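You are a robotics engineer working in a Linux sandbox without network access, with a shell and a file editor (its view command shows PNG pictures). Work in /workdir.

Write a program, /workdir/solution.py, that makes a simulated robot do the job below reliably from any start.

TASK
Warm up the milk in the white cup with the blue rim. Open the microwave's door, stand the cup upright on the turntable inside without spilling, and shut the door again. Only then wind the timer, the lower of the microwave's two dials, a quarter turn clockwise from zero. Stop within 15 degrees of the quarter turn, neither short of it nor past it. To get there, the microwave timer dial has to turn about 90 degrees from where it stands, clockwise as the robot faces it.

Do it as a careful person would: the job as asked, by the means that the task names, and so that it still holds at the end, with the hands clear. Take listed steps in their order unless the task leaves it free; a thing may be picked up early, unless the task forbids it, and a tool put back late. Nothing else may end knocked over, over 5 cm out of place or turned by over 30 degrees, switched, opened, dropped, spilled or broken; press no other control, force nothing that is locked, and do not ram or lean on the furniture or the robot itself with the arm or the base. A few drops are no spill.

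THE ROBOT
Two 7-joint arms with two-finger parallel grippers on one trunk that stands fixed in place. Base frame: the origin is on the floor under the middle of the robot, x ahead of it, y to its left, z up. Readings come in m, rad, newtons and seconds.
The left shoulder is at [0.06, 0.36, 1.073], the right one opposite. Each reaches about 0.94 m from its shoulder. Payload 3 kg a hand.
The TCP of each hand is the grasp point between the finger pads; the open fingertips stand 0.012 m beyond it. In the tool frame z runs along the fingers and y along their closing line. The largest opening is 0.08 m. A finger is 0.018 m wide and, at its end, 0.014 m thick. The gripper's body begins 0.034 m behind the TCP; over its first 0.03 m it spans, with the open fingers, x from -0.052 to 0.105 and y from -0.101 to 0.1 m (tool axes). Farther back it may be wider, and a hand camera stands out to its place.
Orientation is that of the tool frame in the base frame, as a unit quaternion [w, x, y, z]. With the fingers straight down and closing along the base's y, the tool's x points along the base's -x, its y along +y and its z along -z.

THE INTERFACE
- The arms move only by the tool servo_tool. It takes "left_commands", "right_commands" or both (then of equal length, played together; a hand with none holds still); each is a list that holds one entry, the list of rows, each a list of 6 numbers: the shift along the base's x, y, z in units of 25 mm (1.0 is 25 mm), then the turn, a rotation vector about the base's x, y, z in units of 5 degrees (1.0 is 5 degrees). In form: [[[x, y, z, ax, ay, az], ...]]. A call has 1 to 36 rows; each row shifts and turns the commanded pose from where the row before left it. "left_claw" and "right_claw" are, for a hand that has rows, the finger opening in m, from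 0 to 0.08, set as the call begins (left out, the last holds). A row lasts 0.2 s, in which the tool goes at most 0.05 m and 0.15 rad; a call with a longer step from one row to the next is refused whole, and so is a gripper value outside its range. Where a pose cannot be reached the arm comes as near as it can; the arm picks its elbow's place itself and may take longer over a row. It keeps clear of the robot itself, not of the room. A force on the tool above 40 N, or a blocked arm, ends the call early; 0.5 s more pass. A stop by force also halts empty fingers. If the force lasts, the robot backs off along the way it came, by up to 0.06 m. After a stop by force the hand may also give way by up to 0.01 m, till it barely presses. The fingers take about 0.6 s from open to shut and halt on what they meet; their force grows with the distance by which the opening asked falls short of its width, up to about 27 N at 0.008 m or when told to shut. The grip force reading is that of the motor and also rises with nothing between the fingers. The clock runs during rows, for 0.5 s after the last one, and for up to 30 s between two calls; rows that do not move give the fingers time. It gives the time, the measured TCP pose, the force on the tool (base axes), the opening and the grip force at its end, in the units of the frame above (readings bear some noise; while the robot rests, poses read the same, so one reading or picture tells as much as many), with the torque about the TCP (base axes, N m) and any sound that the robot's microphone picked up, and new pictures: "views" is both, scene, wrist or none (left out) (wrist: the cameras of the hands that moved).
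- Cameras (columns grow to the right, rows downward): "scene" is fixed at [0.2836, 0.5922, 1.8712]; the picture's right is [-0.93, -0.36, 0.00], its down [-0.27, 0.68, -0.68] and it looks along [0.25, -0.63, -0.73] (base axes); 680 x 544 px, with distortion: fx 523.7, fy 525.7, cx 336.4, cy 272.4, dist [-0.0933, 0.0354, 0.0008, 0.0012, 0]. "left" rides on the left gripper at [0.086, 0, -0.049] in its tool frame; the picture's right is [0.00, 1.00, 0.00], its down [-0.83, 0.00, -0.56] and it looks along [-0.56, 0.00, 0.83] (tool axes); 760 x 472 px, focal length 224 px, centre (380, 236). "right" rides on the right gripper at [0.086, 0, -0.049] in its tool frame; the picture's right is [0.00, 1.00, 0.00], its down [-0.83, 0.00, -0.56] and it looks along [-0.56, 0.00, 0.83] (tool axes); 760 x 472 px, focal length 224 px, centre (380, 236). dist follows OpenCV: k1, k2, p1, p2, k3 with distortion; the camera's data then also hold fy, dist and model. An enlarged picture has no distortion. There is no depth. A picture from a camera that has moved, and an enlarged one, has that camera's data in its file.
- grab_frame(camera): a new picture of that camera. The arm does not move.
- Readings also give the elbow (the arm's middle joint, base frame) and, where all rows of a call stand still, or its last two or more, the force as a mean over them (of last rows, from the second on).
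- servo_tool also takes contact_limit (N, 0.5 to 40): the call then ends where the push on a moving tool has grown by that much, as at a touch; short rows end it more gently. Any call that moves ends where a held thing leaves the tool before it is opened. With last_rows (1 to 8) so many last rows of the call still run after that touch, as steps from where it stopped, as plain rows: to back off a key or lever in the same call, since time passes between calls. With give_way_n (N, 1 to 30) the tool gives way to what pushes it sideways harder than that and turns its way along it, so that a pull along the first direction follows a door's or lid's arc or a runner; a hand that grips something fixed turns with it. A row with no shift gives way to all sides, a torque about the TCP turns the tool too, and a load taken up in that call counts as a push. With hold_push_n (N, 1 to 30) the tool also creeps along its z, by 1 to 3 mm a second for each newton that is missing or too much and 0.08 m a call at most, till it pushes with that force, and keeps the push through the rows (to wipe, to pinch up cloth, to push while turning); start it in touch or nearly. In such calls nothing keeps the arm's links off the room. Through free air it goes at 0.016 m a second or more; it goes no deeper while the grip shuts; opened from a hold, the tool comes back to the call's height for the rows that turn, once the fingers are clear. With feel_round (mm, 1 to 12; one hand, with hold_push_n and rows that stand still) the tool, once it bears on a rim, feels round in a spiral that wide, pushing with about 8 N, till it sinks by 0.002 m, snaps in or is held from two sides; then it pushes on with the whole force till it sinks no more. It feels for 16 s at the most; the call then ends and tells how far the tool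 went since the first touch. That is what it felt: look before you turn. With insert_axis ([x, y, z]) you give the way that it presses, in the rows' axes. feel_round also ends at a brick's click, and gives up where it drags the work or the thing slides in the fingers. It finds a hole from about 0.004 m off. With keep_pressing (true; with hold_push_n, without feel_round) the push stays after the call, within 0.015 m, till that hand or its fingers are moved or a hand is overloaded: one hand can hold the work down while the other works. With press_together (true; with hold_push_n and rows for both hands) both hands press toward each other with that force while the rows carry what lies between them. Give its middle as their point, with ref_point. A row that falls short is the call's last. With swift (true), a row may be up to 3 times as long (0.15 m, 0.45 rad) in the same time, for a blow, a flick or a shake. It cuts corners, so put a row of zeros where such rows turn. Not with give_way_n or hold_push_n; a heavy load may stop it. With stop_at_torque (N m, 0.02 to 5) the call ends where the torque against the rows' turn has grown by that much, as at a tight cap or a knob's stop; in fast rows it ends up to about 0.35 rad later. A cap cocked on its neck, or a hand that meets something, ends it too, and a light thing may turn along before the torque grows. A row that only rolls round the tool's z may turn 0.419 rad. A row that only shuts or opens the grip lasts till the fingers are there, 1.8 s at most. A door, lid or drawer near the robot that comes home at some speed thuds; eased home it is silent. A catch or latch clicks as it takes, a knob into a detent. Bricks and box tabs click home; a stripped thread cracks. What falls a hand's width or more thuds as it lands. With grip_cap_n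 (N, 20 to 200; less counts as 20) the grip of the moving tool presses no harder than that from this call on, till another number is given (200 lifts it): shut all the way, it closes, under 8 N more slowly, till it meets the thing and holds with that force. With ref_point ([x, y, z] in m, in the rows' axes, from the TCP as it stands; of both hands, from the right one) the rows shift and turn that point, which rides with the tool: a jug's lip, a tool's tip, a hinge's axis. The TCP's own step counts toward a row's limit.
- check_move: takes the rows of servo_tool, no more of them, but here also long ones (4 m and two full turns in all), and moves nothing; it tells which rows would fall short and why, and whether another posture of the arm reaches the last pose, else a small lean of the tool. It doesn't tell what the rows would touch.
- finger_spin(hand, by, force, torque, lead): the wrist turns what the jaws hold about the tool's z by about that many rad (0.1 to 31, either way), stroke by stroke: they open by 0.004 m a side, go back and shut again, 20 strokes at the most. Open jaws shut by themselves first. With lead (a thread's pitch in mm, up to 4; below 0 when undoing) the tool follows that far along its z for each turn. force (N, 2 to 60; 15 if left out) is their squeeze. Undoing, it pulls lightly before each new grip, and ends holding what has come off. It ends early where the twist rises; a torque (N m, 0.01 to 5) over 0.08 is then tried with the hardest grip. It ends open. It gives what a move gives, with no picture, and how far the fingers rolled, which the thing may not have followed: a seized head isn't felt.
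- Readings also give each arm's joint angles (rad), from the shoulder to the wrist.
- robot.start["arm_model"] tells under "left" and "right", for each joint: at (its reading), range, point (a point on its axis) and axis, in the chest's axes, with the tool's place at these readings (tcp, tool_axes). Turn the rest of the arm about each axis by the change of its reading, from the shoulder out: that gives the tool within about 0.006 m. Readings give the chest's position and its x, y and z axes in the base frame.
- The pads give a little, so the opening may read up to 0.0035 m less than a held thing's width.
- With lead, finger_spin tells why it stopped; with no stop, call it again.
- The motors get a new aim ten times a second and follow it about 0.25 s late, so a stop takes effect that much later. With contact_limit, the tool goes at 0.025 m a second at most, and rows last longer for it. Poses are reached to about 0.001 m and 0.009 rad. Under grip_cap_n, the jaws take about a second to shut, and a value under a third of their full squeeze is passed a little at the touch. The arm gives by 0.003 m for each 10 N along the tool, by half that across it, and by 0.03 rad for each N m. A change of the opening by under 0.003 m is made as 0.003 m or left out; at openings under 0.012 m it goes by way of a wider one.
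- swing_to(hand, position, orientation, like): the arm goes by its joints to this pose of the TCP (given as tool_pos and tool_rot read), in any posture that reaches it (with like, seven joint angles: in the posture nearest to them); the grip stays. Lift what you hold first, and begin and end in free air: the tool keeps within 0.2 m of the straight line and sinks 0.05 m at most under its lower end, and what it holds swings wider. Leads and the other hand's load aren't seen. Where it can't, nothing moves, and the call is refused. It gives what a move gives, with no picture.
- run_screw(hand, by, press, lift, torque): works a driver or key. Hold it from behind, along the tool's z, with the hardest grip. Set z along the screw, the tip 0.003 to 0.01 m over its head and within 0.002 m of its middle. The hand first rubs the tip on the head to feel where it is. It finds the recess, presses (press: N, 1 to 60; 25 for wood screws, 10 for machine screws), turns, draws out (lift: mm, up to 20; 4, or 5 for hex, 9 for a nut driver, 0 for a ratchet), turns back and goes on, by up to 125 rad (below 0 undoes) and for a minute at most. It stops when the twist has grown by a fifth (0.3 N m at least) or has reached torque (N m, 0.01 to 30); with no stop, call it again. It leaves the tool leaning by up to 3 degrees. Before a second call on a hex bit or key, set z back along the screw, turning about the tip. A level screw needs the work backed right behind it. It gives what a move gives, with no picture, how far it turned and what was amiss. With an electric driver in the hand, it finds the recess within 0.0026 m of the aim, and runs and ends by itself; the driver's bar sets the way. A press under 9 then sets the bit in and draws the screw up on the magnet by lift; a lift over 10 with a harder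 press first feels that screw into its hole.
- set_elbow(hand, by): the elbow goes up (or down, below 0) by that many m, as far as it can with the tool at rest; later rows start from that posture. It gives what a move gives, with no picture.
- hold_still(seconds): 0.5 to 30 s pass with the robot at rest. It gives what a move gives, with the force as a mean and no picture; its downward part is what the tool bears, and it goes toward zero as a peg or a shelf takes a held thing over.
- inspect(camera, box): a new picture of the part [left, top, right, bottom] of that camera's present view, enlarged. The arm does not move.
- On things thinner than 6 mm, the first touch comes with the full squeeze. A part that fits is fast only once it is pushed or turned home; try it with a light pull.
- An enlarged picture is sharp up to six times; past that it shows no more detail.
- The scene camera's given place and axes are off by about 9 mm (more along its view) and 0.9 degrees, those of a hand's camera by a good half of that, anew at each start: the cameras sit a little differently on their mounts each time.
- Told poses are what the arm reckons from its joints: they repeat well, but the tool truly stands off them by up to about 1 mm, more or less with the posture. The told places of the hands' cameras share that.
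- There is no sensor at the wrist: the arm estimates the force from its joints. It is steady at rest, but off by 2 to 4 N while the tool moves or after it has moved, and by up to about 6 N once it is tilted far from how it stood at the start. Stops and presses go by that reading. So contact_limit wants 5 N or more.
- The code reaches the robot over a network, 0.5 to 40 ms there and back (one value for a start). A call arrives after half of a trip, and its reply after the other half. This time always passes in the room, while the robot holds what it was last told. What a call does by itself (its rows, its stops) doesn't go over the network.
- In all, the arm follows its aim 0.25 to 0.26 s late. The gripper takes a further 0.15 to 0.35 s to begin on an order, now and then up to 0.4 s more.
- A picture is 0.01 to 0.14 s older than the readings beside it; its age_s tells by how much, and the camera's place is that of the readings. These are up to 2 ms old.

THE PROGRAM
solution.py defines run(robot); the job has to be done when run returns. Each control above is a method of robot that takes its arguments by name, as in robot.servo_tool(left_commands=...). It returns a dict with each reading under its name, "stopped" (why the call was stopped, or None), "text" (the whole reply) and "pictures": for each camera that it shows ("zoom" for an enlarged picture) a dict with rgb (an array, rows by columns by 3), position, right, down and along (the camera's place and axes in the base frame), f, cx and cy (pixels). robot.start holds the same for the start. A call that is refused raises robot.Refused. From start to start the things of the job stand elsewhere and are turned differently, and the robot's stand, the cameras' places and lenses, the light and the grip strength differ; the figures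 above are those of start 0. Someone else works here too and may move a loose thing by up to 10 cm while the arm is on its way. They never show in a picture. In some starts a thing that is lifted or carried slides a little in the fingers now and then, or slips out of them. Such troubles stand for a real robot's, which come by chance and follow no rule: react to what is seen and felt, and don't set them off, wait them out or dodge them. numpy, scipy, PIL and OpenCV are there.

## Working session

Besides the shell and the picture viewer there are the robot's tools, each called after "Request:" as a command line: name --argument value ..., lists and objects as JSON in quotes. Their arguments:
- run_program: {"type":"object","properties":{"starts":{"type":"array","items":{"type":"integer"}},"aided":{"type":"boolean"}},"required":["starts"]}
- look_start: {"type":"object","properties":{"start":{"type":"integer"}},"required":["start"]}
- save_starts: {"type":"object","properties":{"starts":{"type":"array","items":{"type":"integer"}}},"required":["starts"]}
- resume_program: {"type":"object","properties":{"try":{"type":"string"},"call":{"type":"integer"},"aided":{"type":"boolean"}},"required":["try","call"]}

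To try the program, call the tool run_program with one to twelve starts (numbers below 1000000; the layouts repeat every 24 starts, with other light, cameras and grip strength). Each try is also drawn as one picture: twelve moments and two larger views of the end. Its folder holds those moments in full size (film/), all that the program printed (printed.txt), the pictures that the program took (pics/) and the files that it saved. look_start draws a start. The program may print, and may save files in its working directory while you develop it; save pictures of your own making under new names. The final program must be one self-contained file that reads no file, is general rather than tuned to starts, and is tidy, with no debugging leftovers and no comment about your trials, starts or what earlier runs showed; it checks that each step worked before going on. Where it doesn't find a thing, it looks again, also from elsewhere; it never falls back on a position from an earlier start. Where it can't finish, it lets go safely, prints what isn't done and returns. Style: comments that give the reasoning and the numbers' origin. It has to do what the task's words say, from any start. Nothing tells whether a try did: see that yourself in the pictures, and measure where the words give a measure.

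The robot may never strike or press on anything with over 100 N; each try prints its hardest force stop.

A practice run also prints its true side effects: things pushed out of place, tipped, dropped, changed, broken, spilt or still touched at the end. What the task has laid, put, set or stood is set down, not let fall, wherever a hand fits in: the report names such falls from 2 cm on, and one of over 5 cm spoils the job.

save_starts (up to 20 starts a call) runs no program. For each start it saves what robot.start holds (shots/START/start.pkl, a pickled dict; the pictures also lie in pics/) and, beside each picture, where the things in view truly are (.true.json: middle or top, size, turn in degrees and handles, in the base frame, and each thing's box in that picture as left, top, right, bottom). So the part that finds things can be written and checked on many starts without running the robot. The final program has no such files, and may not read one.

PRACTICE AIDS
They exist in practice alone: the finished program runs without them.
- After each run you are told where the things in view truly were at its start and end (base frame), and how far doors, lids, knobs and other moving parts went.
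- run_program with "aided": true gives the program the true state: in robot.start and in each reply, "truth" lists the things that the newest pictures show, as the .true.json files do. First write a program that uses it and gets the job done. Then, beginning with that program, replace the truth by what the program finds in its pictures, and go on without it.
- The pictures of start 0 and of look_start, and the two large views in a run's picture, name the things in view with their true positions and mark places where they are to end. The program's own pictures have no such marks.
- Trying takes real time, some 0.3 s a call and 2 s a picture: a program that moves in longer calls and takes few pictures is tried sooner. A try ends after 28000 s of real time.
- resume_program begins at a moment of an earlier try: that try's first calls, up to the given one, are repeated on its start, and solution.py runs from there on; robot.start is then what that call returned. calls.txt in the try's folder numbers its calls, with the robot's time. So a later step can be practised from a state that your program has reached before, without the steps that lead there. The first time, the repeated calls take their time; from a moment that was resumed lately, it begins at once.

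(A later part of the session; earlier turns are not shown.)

Request:
run_program --starts '[112,113,114,115,116,117,118,119,120,121,122,123]'

```text
start 112: the program ran to its end; ended at 285 s after 170 calls; force stops 0; side effects: none; picture: runs/024_start112/film.png
truly, at the start (base frame, m): microwave door middle [0.749, 0.249, 1.001], turned to 0.0 degrees (shut 0.0, open 100.0); coffee cup middle [0.774, 0.392, 1.16], turned 125.0 degrees; microwave timer dial middle [0.892, 0.067, 0.957], turned to 0.0 degrees (shut 0.0, open 300.0)
truly, at the end (base frame, m): microwave door middle [0.749, 0.249, 1.001], turned to -0.0 degrees (shut 0.0, open 100.0); coffee cup middle [0.903, 0.297, 0.942], turned 177.0 degrees; microwave timer dial middle [0.892, 0.067, 0.957], turned to 88.8 degrees (shut 0.0, open 300.0); hand brush middle [0.424, 0.862, 0.924], turned -135.0 degrees
truly, parts that move: microwave door turns from 0 (shut) to 100 (open) degrees: 0 at the start, 0 to 99.1 on the way, -0 at the end; microwave timer dial turns from 0 (shut) to 300 (open) degrees: 0 at the start, 0 to 92 on the way, 88.8 at the end; microwave power dial turns from 0 (shut) to 180 (open) degrees: 180 at the start, 180 to 180 on the way, 180 at the end; caraway drawer slides from 0 (shut) to 117 (open) mm: 0 at the start, 0 to 0 on the way, 0 at the end; pepper drawer slides from 0 (shut) to 117 (open) mm: 0 at the start, 0 to 0 on the way, 0 at the end; ginger drawer slides from 0 (shut) to 117 (open) mm: 0 at the start, 0 to 0 on the way, 0 at the end; microwave turntable turns from 0 (shut) to 90 (open) degrees: 0 at the start, 0 to 883.4 on the way, 883.4 at the end; fennel drawer slides from 0 (shut) to 117 (open) mm: 0 at the start, 0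 to 0 on the way, 0 at the end
The milk is in the microwave, the door is shut and the timer is wound.

start 113: the program ran to its end; ended at 324 s after 194 calls; force stops 0; side effects: none; picture: runs/024_start113/film.png
truly, at the start (base frame, m): microwave door middle [0.756, 0.196, 1.001], turned to 0.0 degrees (shut 0.0, open 100.0); coffee cup middle [0.823, -0.053, 1.16], turned 98.0 degrees; microwave plate top [0.922, 0.187, 0.912], turned -90.0 degrees; microwave timer dial middle [0.728, -0.034, 0.957], turned to 0.0 degrees (shut 0.0, open 300.0)
truly, at the end (base frame, m): microwave door middle [0.756, 0.196, 1.001], turned to -0.0 degrees (shut 0.0, open 100.0); coffee cup middle [0.883, 0.153, 0.942], turned 168.0 degrees; microwave plate top [0.922, 0.187, 0.912], turned -2.0 degrees; microwave timer dial middle [0.728, -0.034, 0.957], turned to 90.0 degrees (shut 0.0, open 300.0)
truly, parts that move: microwave door turns from 0 (shut) to 100 (open) degrees: 0 at the start, 0 to 99.1 on the way, -0 at the end; microwave timer dial turns from 0 (shut) to 300 (open) degrees: 0 at the start, 0 to 93.2 on the way, 90 at the end; soda maker gas button slides from 0 (shut) to 4 (open) mm: -0 at the start, -0 to -0 on the way, -0 at the end; soda maker head slides from 0 (shut) to 36 (open) mm: 0.6 at the start, 0.6 to 0.6 on the way, 0.6 at the end; microwave power dial turns from 0 (shut) to 180 (open) degrees: 180 at the start, 180 to 180 on the way, 180 at the end; paprika drawer slides from 0 (shut) to 117 (open) mm: 0 at the start, 0 to 0 on the way, 0 at the end; caraway drawer slides from 0 (shut) to 117 (open) mm: 0 at the start, 0 to 0 on the way, 0 at the end; nutmeg drawer slides from 0 (shut) to 117 (open) mm: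 0 at the start, 0 to 0 on the way, 0 at the end
The milk is in the microwave, the door is shut and the timer is wound.

start 114: the program ran to its end; ended at 305 s after 171 calls; force stops 0; side effects: none; picture: runs/024_start114/film.png
truly, at the start (base frame, m): microwave door middle [0.706, 0.046, 1.001], turned to 0.0 degrees (shut 0.0, open 100.0); coffee cup middle [0.779, -0.01, 1.16], turned -154.0 degrees; microwave timer dial middle [0.678, -0.184, 0.957], turned to 0.0 degrees (shut 0.0, open 300.0); microwave power dial middle [0.678, -0.184, 1.054], turned to 180.0 degrees (shut 0.0, open 180.0)
truly, at the end (base frame, m): microwave door middle [0.706, 0.046, 1.001], turned to -0.0 degrees (shut 0.0, open 100.0); coffee cup middle [0.878, 0.051, 0.942], turned 61.0 degrees; microwave timer dial middle [0.678, -0.184, 0.957], turned to 88.5 degrees (shut 0.0, open 300.0)
truly, parts that move: microwave door turns from 0 (shut) to 100 (open) degrees: 0 at the start, 0 to 99.4 on the way, -0 at the end; microwave timer dial turns from 0 (shut) to 300 (open) degrees: 0 at the start, 0 to 92.1 on the way, 88.5 at the end; microwave power dial turns from 0 (shut) to 180 (open) degrees: 180 at the start, 180 to 180 on the way, 180 at the end; lovage drawer slides from 0 (shut) to 117 (open) mm: 0 at the start, 0 to 0 on the way, 0 at the end; anise drawer slides from 0 (shut) to 117 (open) mm: 0 at the start, 0 to 0 on the way, 0 at the end; pepper drawer slides from 0 (shut) to 117 (open) mm: 0 at the start, 0 to 0 on the way, 0 at the end; caraway drawer slides from 0 (shut) to 117 (open) mm: 0 at the start, 0 to 0 on the way, 0 at the end; fennel drawer slides from 0 (shut) to 117 (open) mm: 0 at the start, 0 to 0 on the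 way, 0 at the end
The milk is in the microwave, the door is shut and the timer is wound.

start 115: the program ran to its end; ended at 265 s after 142 calls; force stops 0; side effects: none; picture: runs/024_start115/film.png
truly, at the start (base frame, m): microwave door middle [0.706, -0.004, 1.001], turned to 0.0 degrees (shut 0.0, open 100.0); coffee cup middle [0.823, -0.261, 1.16], turned -5.0 degrees; microwave timer dial middle [0.678, -0.234, 0.957], turned to 0.0 degrees (shut 0.0, open 300.0); microwave power dial middle [0.678, -0.234, 1.054], turned to 180.0 degrees (shut 0.0, open 180.0); savory drawer middle [0.933, -0.347, 1.34], slid to 0.0 (shut 0.0, open 0.117)
truly, at the end (base frame, m): microwave door middle [0.706, -0.004, 1.001], turned to 0.0 degrees (shut 0.0, open 100.0); coffee cup middle [0.86, -0.001, 0.942], turned 132.0 degrees; microwave timer dial middle [0.678, -0.234, 0.957], turned to 88.5 degrees (shut 0.0, open 300.0)
truly, parts that move: microwave door turns from 0 (shut) to 100 (open) degrees: 0 at the start, 0 to 99.1 on the way, 0 at the end; microwave timer dial turns from 0 (shut) to 300 (open) degrees: 0 at the start, 0 to 92 on the way, 88.5 at the end; microwave power dial turns from 0 (shut) to 180 (open) degrees: 180 at the start, 180 to 180 on the way, 180 at the end; savory drawer slides from 0 (shut) to 117 (open) mm: 0 at the start, 0 to 0 on the way, 0 at the end; caraway drawer slides from 0 (shut) to 117 (open) mm: 0 at the start, 0 to 0 on the way, 0 at the end; nutmeg drawer slides from 0 (shut) to 117 (open) mm: 0 at the start, 0 to 0 on the way, 0 at the end; ginger drawer slides from 0 (shut) to 117 (open) mm: 0 at the start, 0 to 0 on the way, 0 at the end; paprika drawer slides from 0 (shut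) to 117 (open) mm: 0 at the start, 0 to 0 on the way, 0 at the end
The milk is in the microwave, the door is shut and the timer is wound.

start 116: the program ran to its end; ended at 354 s after 208 calls; force stops 0; side effects: none; picture: runs/024_start116/film.png
truly, at the start (base frame, m): microwave door middle [0.756, 0.096, 1.001], turned to 0.0 degrees (shut 0.0, open 100.0); coffee cup middle [0.879, -0.109, 1.16], turned -118.0 degrees; microwave plate top [0.922, 0.087, 0.912], turned -90.0 degrees; microwave timer dial middle [0.728, -0.134, 0.957], turned to 0.0 degrees (shut 0.0, open 300.0)
truly, at the end (base frame, m): microwave door middle [0.756, 0.096, 1.001], turned to -0.0 degrees (shut 0.0, open 100.0); coffee cup middle [0.906, 0.092, 0.942], turned 165.0 degrees; microwave timer dial middle [0.728, -0.134, 0.957], turned to 89.2 degrees (shut 0.0, open 300.0)
truly, parts that move: microwave door turns from 0 (shut) to 100 (open) degrees: 0 at the start, 0 to 99.4 on the way, -0 at the end; microwave timer dial turns from 0 (shut) to 300 (open) degrees: 0 at the start, 0 to 93 on the way, 89.2 at the end; microwave power dial turns from 0 (shut) to 180 (open) degrees: 180 at the start, 180 to 180 on the way, 180 at the end; caraway drawer slides from 0 (shut) to 117 (open) mm: 0 at the start, 0 to 0 on the way, 0 at the end; nutmeg drawer slides from 0 (shut) to 117 (open) mm: 0 at the start, 0 to 0 on the way, 0 at the end; ginger drawer slides from 0 (shut) to 117 (open) mm: 0 at the start, 0 to 0 on the way, 0 at the end; pepper drawer slides from 0 (shut) to 117 (open) mm: 0 at the start, 0 to 0 on the way, 0 at the end; paprika drawer slides from 0 (shut) to 117 (open) mm: 0 at the start, 0 to 0 on the way, 0 at the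 end
The milk is in the microwave, the door is shut and the timer is wound.

start 117: the program ran to its end; ended at 288 s after 162 calls; force stops 0; side effects: none; picture: runs/024_start117/film.png
truly, at the start (base frame, m): microwave door middle [0.756, 0.096, 1.001], turned to 0.0 degrees (shut 0.0, open 100.0); coffee cup middle [0.822, 0.019, 1.16], turned 158.0 degrees; microwave timer dial middle [0.728, -0.134, 0.957], turned to 0.0 degrees (shut 0.0, open 300.0)
truly, at the end (base frame, m): microwave door middle [0.756, 0.096, 1.001], turned to 0.0 degrees (shut 0.0, open 100.0); coffee cup middle [0.936, 0.083, 0.942], turned -14.0 degrees; microwave timer dial middle [0.728, -0.134, 0.957], turned to 88.5 degrees (shut 0.0, open 300.0)
truly, parts that move: microwave door turns from 0 (shut) to 100 (open) degrees: 0 at the start, 0 to 99 on the way, 0 at the end; microwave timer dial turns from 0 (shut) to 300 (open) degrees: 0 at the start, 0 to 92.9 on the way, 88.5 at the end; microwave power dial turns from 0 (shut) to 180 (open) degrees: 180 at the start, 180 to 180 on the way, 180 at the end; caraway drawer slides from 0 (shut) to 117 (open) mm: 0 at the start, 0 to 0 on the way, 0 at the end; nutmeg drawer slides from 0 (shut) to 117 (open) mm: 0 at the start, 0 to 0 on the way, 0 at the end; microwave turntable turns from 0 (shut) to 90 (open) degrees: 0 at the start, 0 to 985.4 on the way, 985.4 at the end; pepper drawer slides from 0 (shut) to 117 (open) mm: 0 at the start, 0 to 0 on the way, 0 at the end; soda maker gas button slides from 0 (shut) to 4 (open) mm: -0 at the start, -0 to -0 on the way, -0 at the end
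The milk is in the microwave, the door is shut and the timer is wound.

start 118: the program ran to its end; ended at 245 s after 130 calls; force stops 0; side effects: none; picture: runs/024_start118/film.png
truly, at the start (base frame, m): microwave door middle [0.756, -0.004, 1.001], turned to 0.0 degrees (shut 0.0, open 100.0); coffee cup middle [0.81, -0.053, 1.16], turned 35.0 degrees; microwave plate top [0.922, -0.013, 0.912], turned -90.0 degrees; microwave timer dial middle [0.728, -0.234, 0.957], turned to 0.0 degrees (shut 0.0, open 300.0); microwave power dial middle [0.728, -0.234, 1.054], turned to 180.0 degrees (shut 0.0, open 180.0)
truly, at the end (base frame, m): microwave door middle [0.756, -0.004, 1.001], turned to -0.0 degrees (shut 0.0, open 100.0); coffee cup middle [0.925, 0.003, 0.942], turned 79.0 degrees; microwave timer dial middle [0.728, -0.234, 0.957], turned to 89.2 degrees (shut 0.0, open 300.0)
truly, parts that move: microwave door turns from 0 (shut) to 100 (open) degrees: 0 at the start, 0 to 98.9 on the way, -0 at the end; microwave timer dial turns from 0 (shut) to 300 (open) degrees: 0 at the start, 0 to 92.3 on the way, 89.2 at the end; microwave power dial turns from 0 (shut) to 180 (open) degrees: 180 at the start, 180 to 180 on the way, 180 at the end; microwave turntable turns from 0 (shut) to 90 (open) degrees: 0 at the start, 0 to 893 on the way, 893 at the end; caraway drawer slides from 0 (shut) to 117 (open) mm: 0 at the start, 0 to 0 on the way, 0 at the end; nutmeg drawer slides from 0 (shut) to 117 (open) mm: 0 at the start, 0 to 0 on the way, 0 at the end; pepper drawer slides from 0 (shut) to 117 (open) mm: 0 at the start, 0 to 0 on the way, 0 at the end; ginger drawer slides from 0 (shut) to 117 (open)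 mm: 0 at the start, 0 to 0 on the way, 0 at the end
The milk is in the microwave, the door is shut and the timer is wound.

start 119: the program ran to its end; ended at 304 s after 174 calls; force stops 0; side effects: none; picture: runs/024_start119/film.png
truly, at the start (base frame, m): microwave door middle [0.706, -0.054, 1.001], turned to 0.0 degrees (shut 0.0, open 100.0); coffee cup middle [0.875, -0.207, 1.16], turned -87.0 degrees; microwave timer dial middle [0.678, -0.284, 0.957], turned to 0.0 degrees (shut 0.0, open 300.0)
truly, at the end (base frame, m): microwave door middle [0.706, -0.054, 1.001], turned to -0.0 degrees (shut 0.0, open 100.0); coffee cup middle [0.856, -0.071, 0.942], turned -148.0 degrees; microwave timer dial middle [0.678, -0.284, 0.957], turned to 87.3 degrees (shut 0.0, open 300.0)
truly, parts that move: microwave door turns from 0 (shut) to 100 (open) degrees: 0 at the start, 0 to 99 on the way, -0 at the end; microwave timer dial turns from 0 (shut) to 300 (open) degrees: 0 at the start, 0 to 91.5 on the way, 87.3 at the end; microwave power dial turns from 0 (shut) to 180 (open) degrees: 180 at the start, 180 to 180 on the way, 180 at the end; caraway drawer slides from 0 (shut) to 117 (open) mm: 0 at the start, 0 to 0 on the way, 0 at the end; nutmeg drawer slides from 0 (shut) to 117 (open) mm: 0 at the start, 0 to 0 on the way, 0 at the end; cloves drawer slides from 0 (shut) to 117 (open) mm: 0 at the start, 0 to 0 on the way, 0 at the end; microwave turntable turns from 0 (shut) to 90 (open) degrees: 0 at the start, 0 to 948.8 on the way, 948.8 at the end; pepper drawer slides from 0 (shut) to 117 (open) mm: 0 at the start, 0 to 0 on the way, 0 at the end
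The milk is in the microwave, the door is shut and the timer is wound.

start 120: the program ran to its end; ended at 282 s after 165 calls; force stops 0; side effects: none; picture: runs/024_start120/film.png
truly, at the start (base frame, m): microwave door middle [0.706, 0.046, 1.001], turned to 0.0 degrees (shut 0.0, open 100.0); coffee cup middle [0.762, -0.054, 1.16], turned -172.0 degrees; microwave timer dial middle [0.678, -0.184, 0.957], turned to 0.0 degrees (shut 0.0, open 300.0); microwave power dial middle [0.678, -0.184, 1.054], turned to 180.0 degrees (shut 0.0, open 180.0)
truly, at the end (base frame, m): microwave door middle [0.706, 0.046, 1.001], turned to -0.0 degrees (shut 0.0, open 100.0); coffee cup middle [0.86, 0.046, 0.942], turned 138.0 degrees; microwave timer dial middle [0.678, -0.184, 0.957], turned to 88.6 degrees (shut 0.0, open 300.0)
truly, parts that move: microwave door turns from 0 (shut) to 100 (open) degrees: 0 at the start, 0 to 99.1 on the way, -0 at the end; microwave timer dial turns from 0 (shut) to 300 (open) degrees: 0 at the start, 0 to 92.9 on the way, 88.6 at the end; microwave power dial turns from 0 (shut) to 180 (open) degrees: 180 at the start, 180 to 180 on the way, 180 at the end; caraway drawer slides from 0 (shut) to 117 (open) mm: 0 at the start, 0 to 0 on the way, 0 at the end; nutmeg drawer slides from 0 (shut) to 117 (open) mm: 0 at the start, 0 to 0 on the way, 0 at the end; cloves drawer slides from 0 (shut) to 117 (open) mm: 0 at the start, 0 to 0 on the way, 0 at the end; microwave turntable turns from 0 (shut) to 90 (open) degrees: 0 at the start, 0 to 876.2 on the way, 876.2 at the end; pepper drawer slides from 0 (shut) to 117 (open) mm: 0 at the start, 0 to 0 on the way, 0 at the end
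The milk is in the microwave, the door is shut and the timer is wound.

start 121: the program ran to its end; ended at 304 s after 198 calls; force stops 0; side effects: none; picture: runs/024_start121/film.png
truly, at the start (base frame, m): microwave door middle [0.749, 0.108, 1.001], turned to 0.0 degrees (shut 0.0, open 100.0); coffee cup middle [0.806, 0.176, 1.16], turned -94.0 degrees; microwave timer dial middle [0.892, -0.074, 0.957], turned to 0.0 degrees (shut 0.0, open 300.0); fennel drawer middle [0.808, 0.371, 1.34], slid to 0.0 (shut 0.0, open 0.117); pepper drawer middle [0.808, 0.371, 1.245], slid to 0.0 (shut 0.0, open 0.117); spice tin lid middle [0.811, 0.374, 1.255], turned -45.0 degrees; dinner plate middle [0.868, 0.331, 1.437], turned -136.0 degrees; dinner plate middle [0.868, 0.331, 1.428], turned -137.0 degrees; dinner plate middle [0.869, 0.331, 1.446], turned -136.0 degrees
truly, at the end (base frame, m): microwave door middle [0.749, 0.108, 1.001], turned to -0.0 degrees (shut 0.0, open 100.0); coffee cup middle [0.958, 0.2, 0.942], turned 33.0 degrees; microwave timer dial middle [0.892, -0.074, 0.957], turned to 89.1 degrees (shut 0.0, open 300.0); hand brush middle [0.424, 0.721, 0.924], turned -135.0 degrees; lighter trigger middle [0.26, 0.91, 0.91], slid to -0.0 (shut 0.0, open 0.005); stick lighter middle [0.231, 0.882, 0.895], turned -135.0 degrees; poker middle [0.358, 0.806, 0.893], turned -132.0 degrees; kindling stick middle [0.148, 0.982, 0.893], turned -138.0 degrees; kindling stick middle [0.115, 1.012, 0.893], turned -137.0 degrees
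truly, parts that move: microwave door turns from 0 (shut) to 100 (open) degrees: 0 at the start, 0 to 99 on the way, -0 at the end; microwave timer dial turns from 0 (shut) to 300 (open) degrees: 0 at the start, 0 to 92.4 on the way, 89.1 at the end; fennel drawer slides from 0 (shut) to 117 (open) mm: 0 at the start, 0 to 0 on the way, 0 at the end; pepper drawer slides from 0 (shut) to 117 (open) mm: 0 at the start, 0 to 0 on the way, 0 at the end; ginger drawer slides from 0 (shut) to 117 (open) mm: 0 at the start, 0 to 0 on the way, 0 at the end; caraway drawer slides from 0 (shut) to 117 (open) mm: 0 at the start, 0 to 0 on the way, 0 at the end; paprika drawer slides from 0 (shut) to 117 (open) mm: 0 at the start, 0 to 0 on the way, 0 at the end; nutmeg drawer slides from 0 (shut) to 117 (open) mm: 0 at the start, 0 to 0 on the way, 0 at the end
The milk is in the microwave, the door is shut and the timer is wound.

start 122: the program ran to its end; ended at 232 s after 129 calls; force stops 0; side effects: none; picture: runs/024_start122/film.png
truly, at the start (base frame, m): microwave door middle [0.706, 0.246, 1.001], turned to 0.0 degrees (shut 0.0, open 100.0); coffee cup middle [0.819, 0.07, 1.16], turned 81.0 degrees; microwave timer dial middle [0.678, 0.016, 0.957], turned to 0.0 degrees (shut 0.0, open 300.0)
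truly, at the end (base frame, m): microwave door middle [0.706, 0.246, 1.001], turned to -0.0 degrees (shut 0.0, open 100.0); coffee cup middle [0.852, 0.204, 0.942], turned 148.0 degrees; microwave timer dial middle [0.678, 0.016, 0.957], turned to 89.6 degrees (shut 0.0, open 300.0)
truly, parts that move: microwave door turns from 0 (shut) to 100 (open) degrees: 0 at the start, 0 to 99 on the way, -0 at the end; microwave timer dial turns from 0 (shut) to 300 (open) degrees: 0 at the start, 0 to 92.8 on the way, 89.6 at the end; soda maker gas button slides from 0 (shut) to 4 (open) mm: -0 at the start, -0 to -0 on the way, -0 at the end; soda maker head slides from 0 (shut) to 36 (open) mm: 0.6 at the start, 0.6 to 0.6 on the way, 0.6 at the end; microwave power dial turns from 0 (shut) to 180 (open) degrees: 180 at the start, 180 to 180 on the way, 180 at the end; caraway drawer slides from 0 (shut) to 117 (open) mm: 0 at the start, 0 to 0 on the way, 0 at the end; ginger drawer slides from 0 (shut) to 117 (open) mm: 0 at the start, 0 to 0 on the way, 0 at the end; pepper drawer slides from 0 (shut) to 117 (open) mm: 0 at the start, 0 to 0 on the way, 0 at the end
The milk is in the microwave, the door is shut and the timer is wound.

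start 123: the program ran to its end; ended at 232 s after 130 calls; force stops 0; side effects: none; picture: runs/024_start123/film.png
truly, at the start (base frame, m): microwave door middle [0.806, -0.254, 1.001], turned to 0.0 degrees (shut 0.0, open 100.0); coffee cup middle [0.909, -0.294, 1.16], turned -98.0 degrees; microwave timer dial middle [0.778, -0.484, 0.957], turned to 0.0 degrees (shut 0.0, open 300.0)
truly, at the end (base frame, m): microwave door middle [0.806, -0.254, 1.001], turned to -0.0 degrees (shut 0.0, open 100.0); coffee cup middle [0.979, -0.248, 0.942], turned 61.0 degrees; microwave plate top [0.972, -0.263, 0.912], turned 41.0 degrees; microwave timer dial middle [0.778, -0.484, 0.957], turned to 88.9 degrees (shut 0.0, open 300.0)
truly, parts that move: microwave door turns from 0 (shut) to 100 (open) degrees: 0 at the start, 0 to 99.3 on the way, -0 at the end; microwave timer dial turns from 0 (shut) to 300 (open) degrees: 0 at the start, 0 to 92.6 on the way, 88.9 at the end; microwave power dial turns from 0 (shut) to 180 (open) degrees: 180 at the start, 180 to 180 on the way, 180 at the end; caraway drawer slides from 0 (shut) to 117 (open) mm: 0 at the start, 0 to 0 on the way, 0 at the end; microwave turntable turns from 0 (shut) to 90 (open) degrees: 0 at the start, 0 to 891.4 on the way, 891.4 at the end; dresser left drawer slides from 0 (shut) to 328 (open) mm: 0 at the start, 0 to 0 on the way, 0 at the end; pepper drawer slides from 0 (shut) to 117 (open) mm: 0 at the start, 0 to 0 on the way, 0 at the end; cloves drawer slides from 0 (shut) to 117 (open) mm: 0 at the start, 0 to 0 on the way, 0 at the end
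The milk is in the microwave, the door is shut and the timer is wound.
```

```bash
cd /workdir && md5sum solution.py dev/final_a.py && python3 -m py_compile solution.py && echo compiled && wc -l solution.py && grep -nE "open\(|pickle|truth|imwrite|\.save\(|np\.load" solution.py; grep -n "def run" solution.py
```

```text
e3d181a0d3537cd265610fb3c506581c  solution.py
e3d181a0d3537cd265610fb3c506581c  dev/final_a.py
compiled
1594 solution.py
1578:def run(robot):
```

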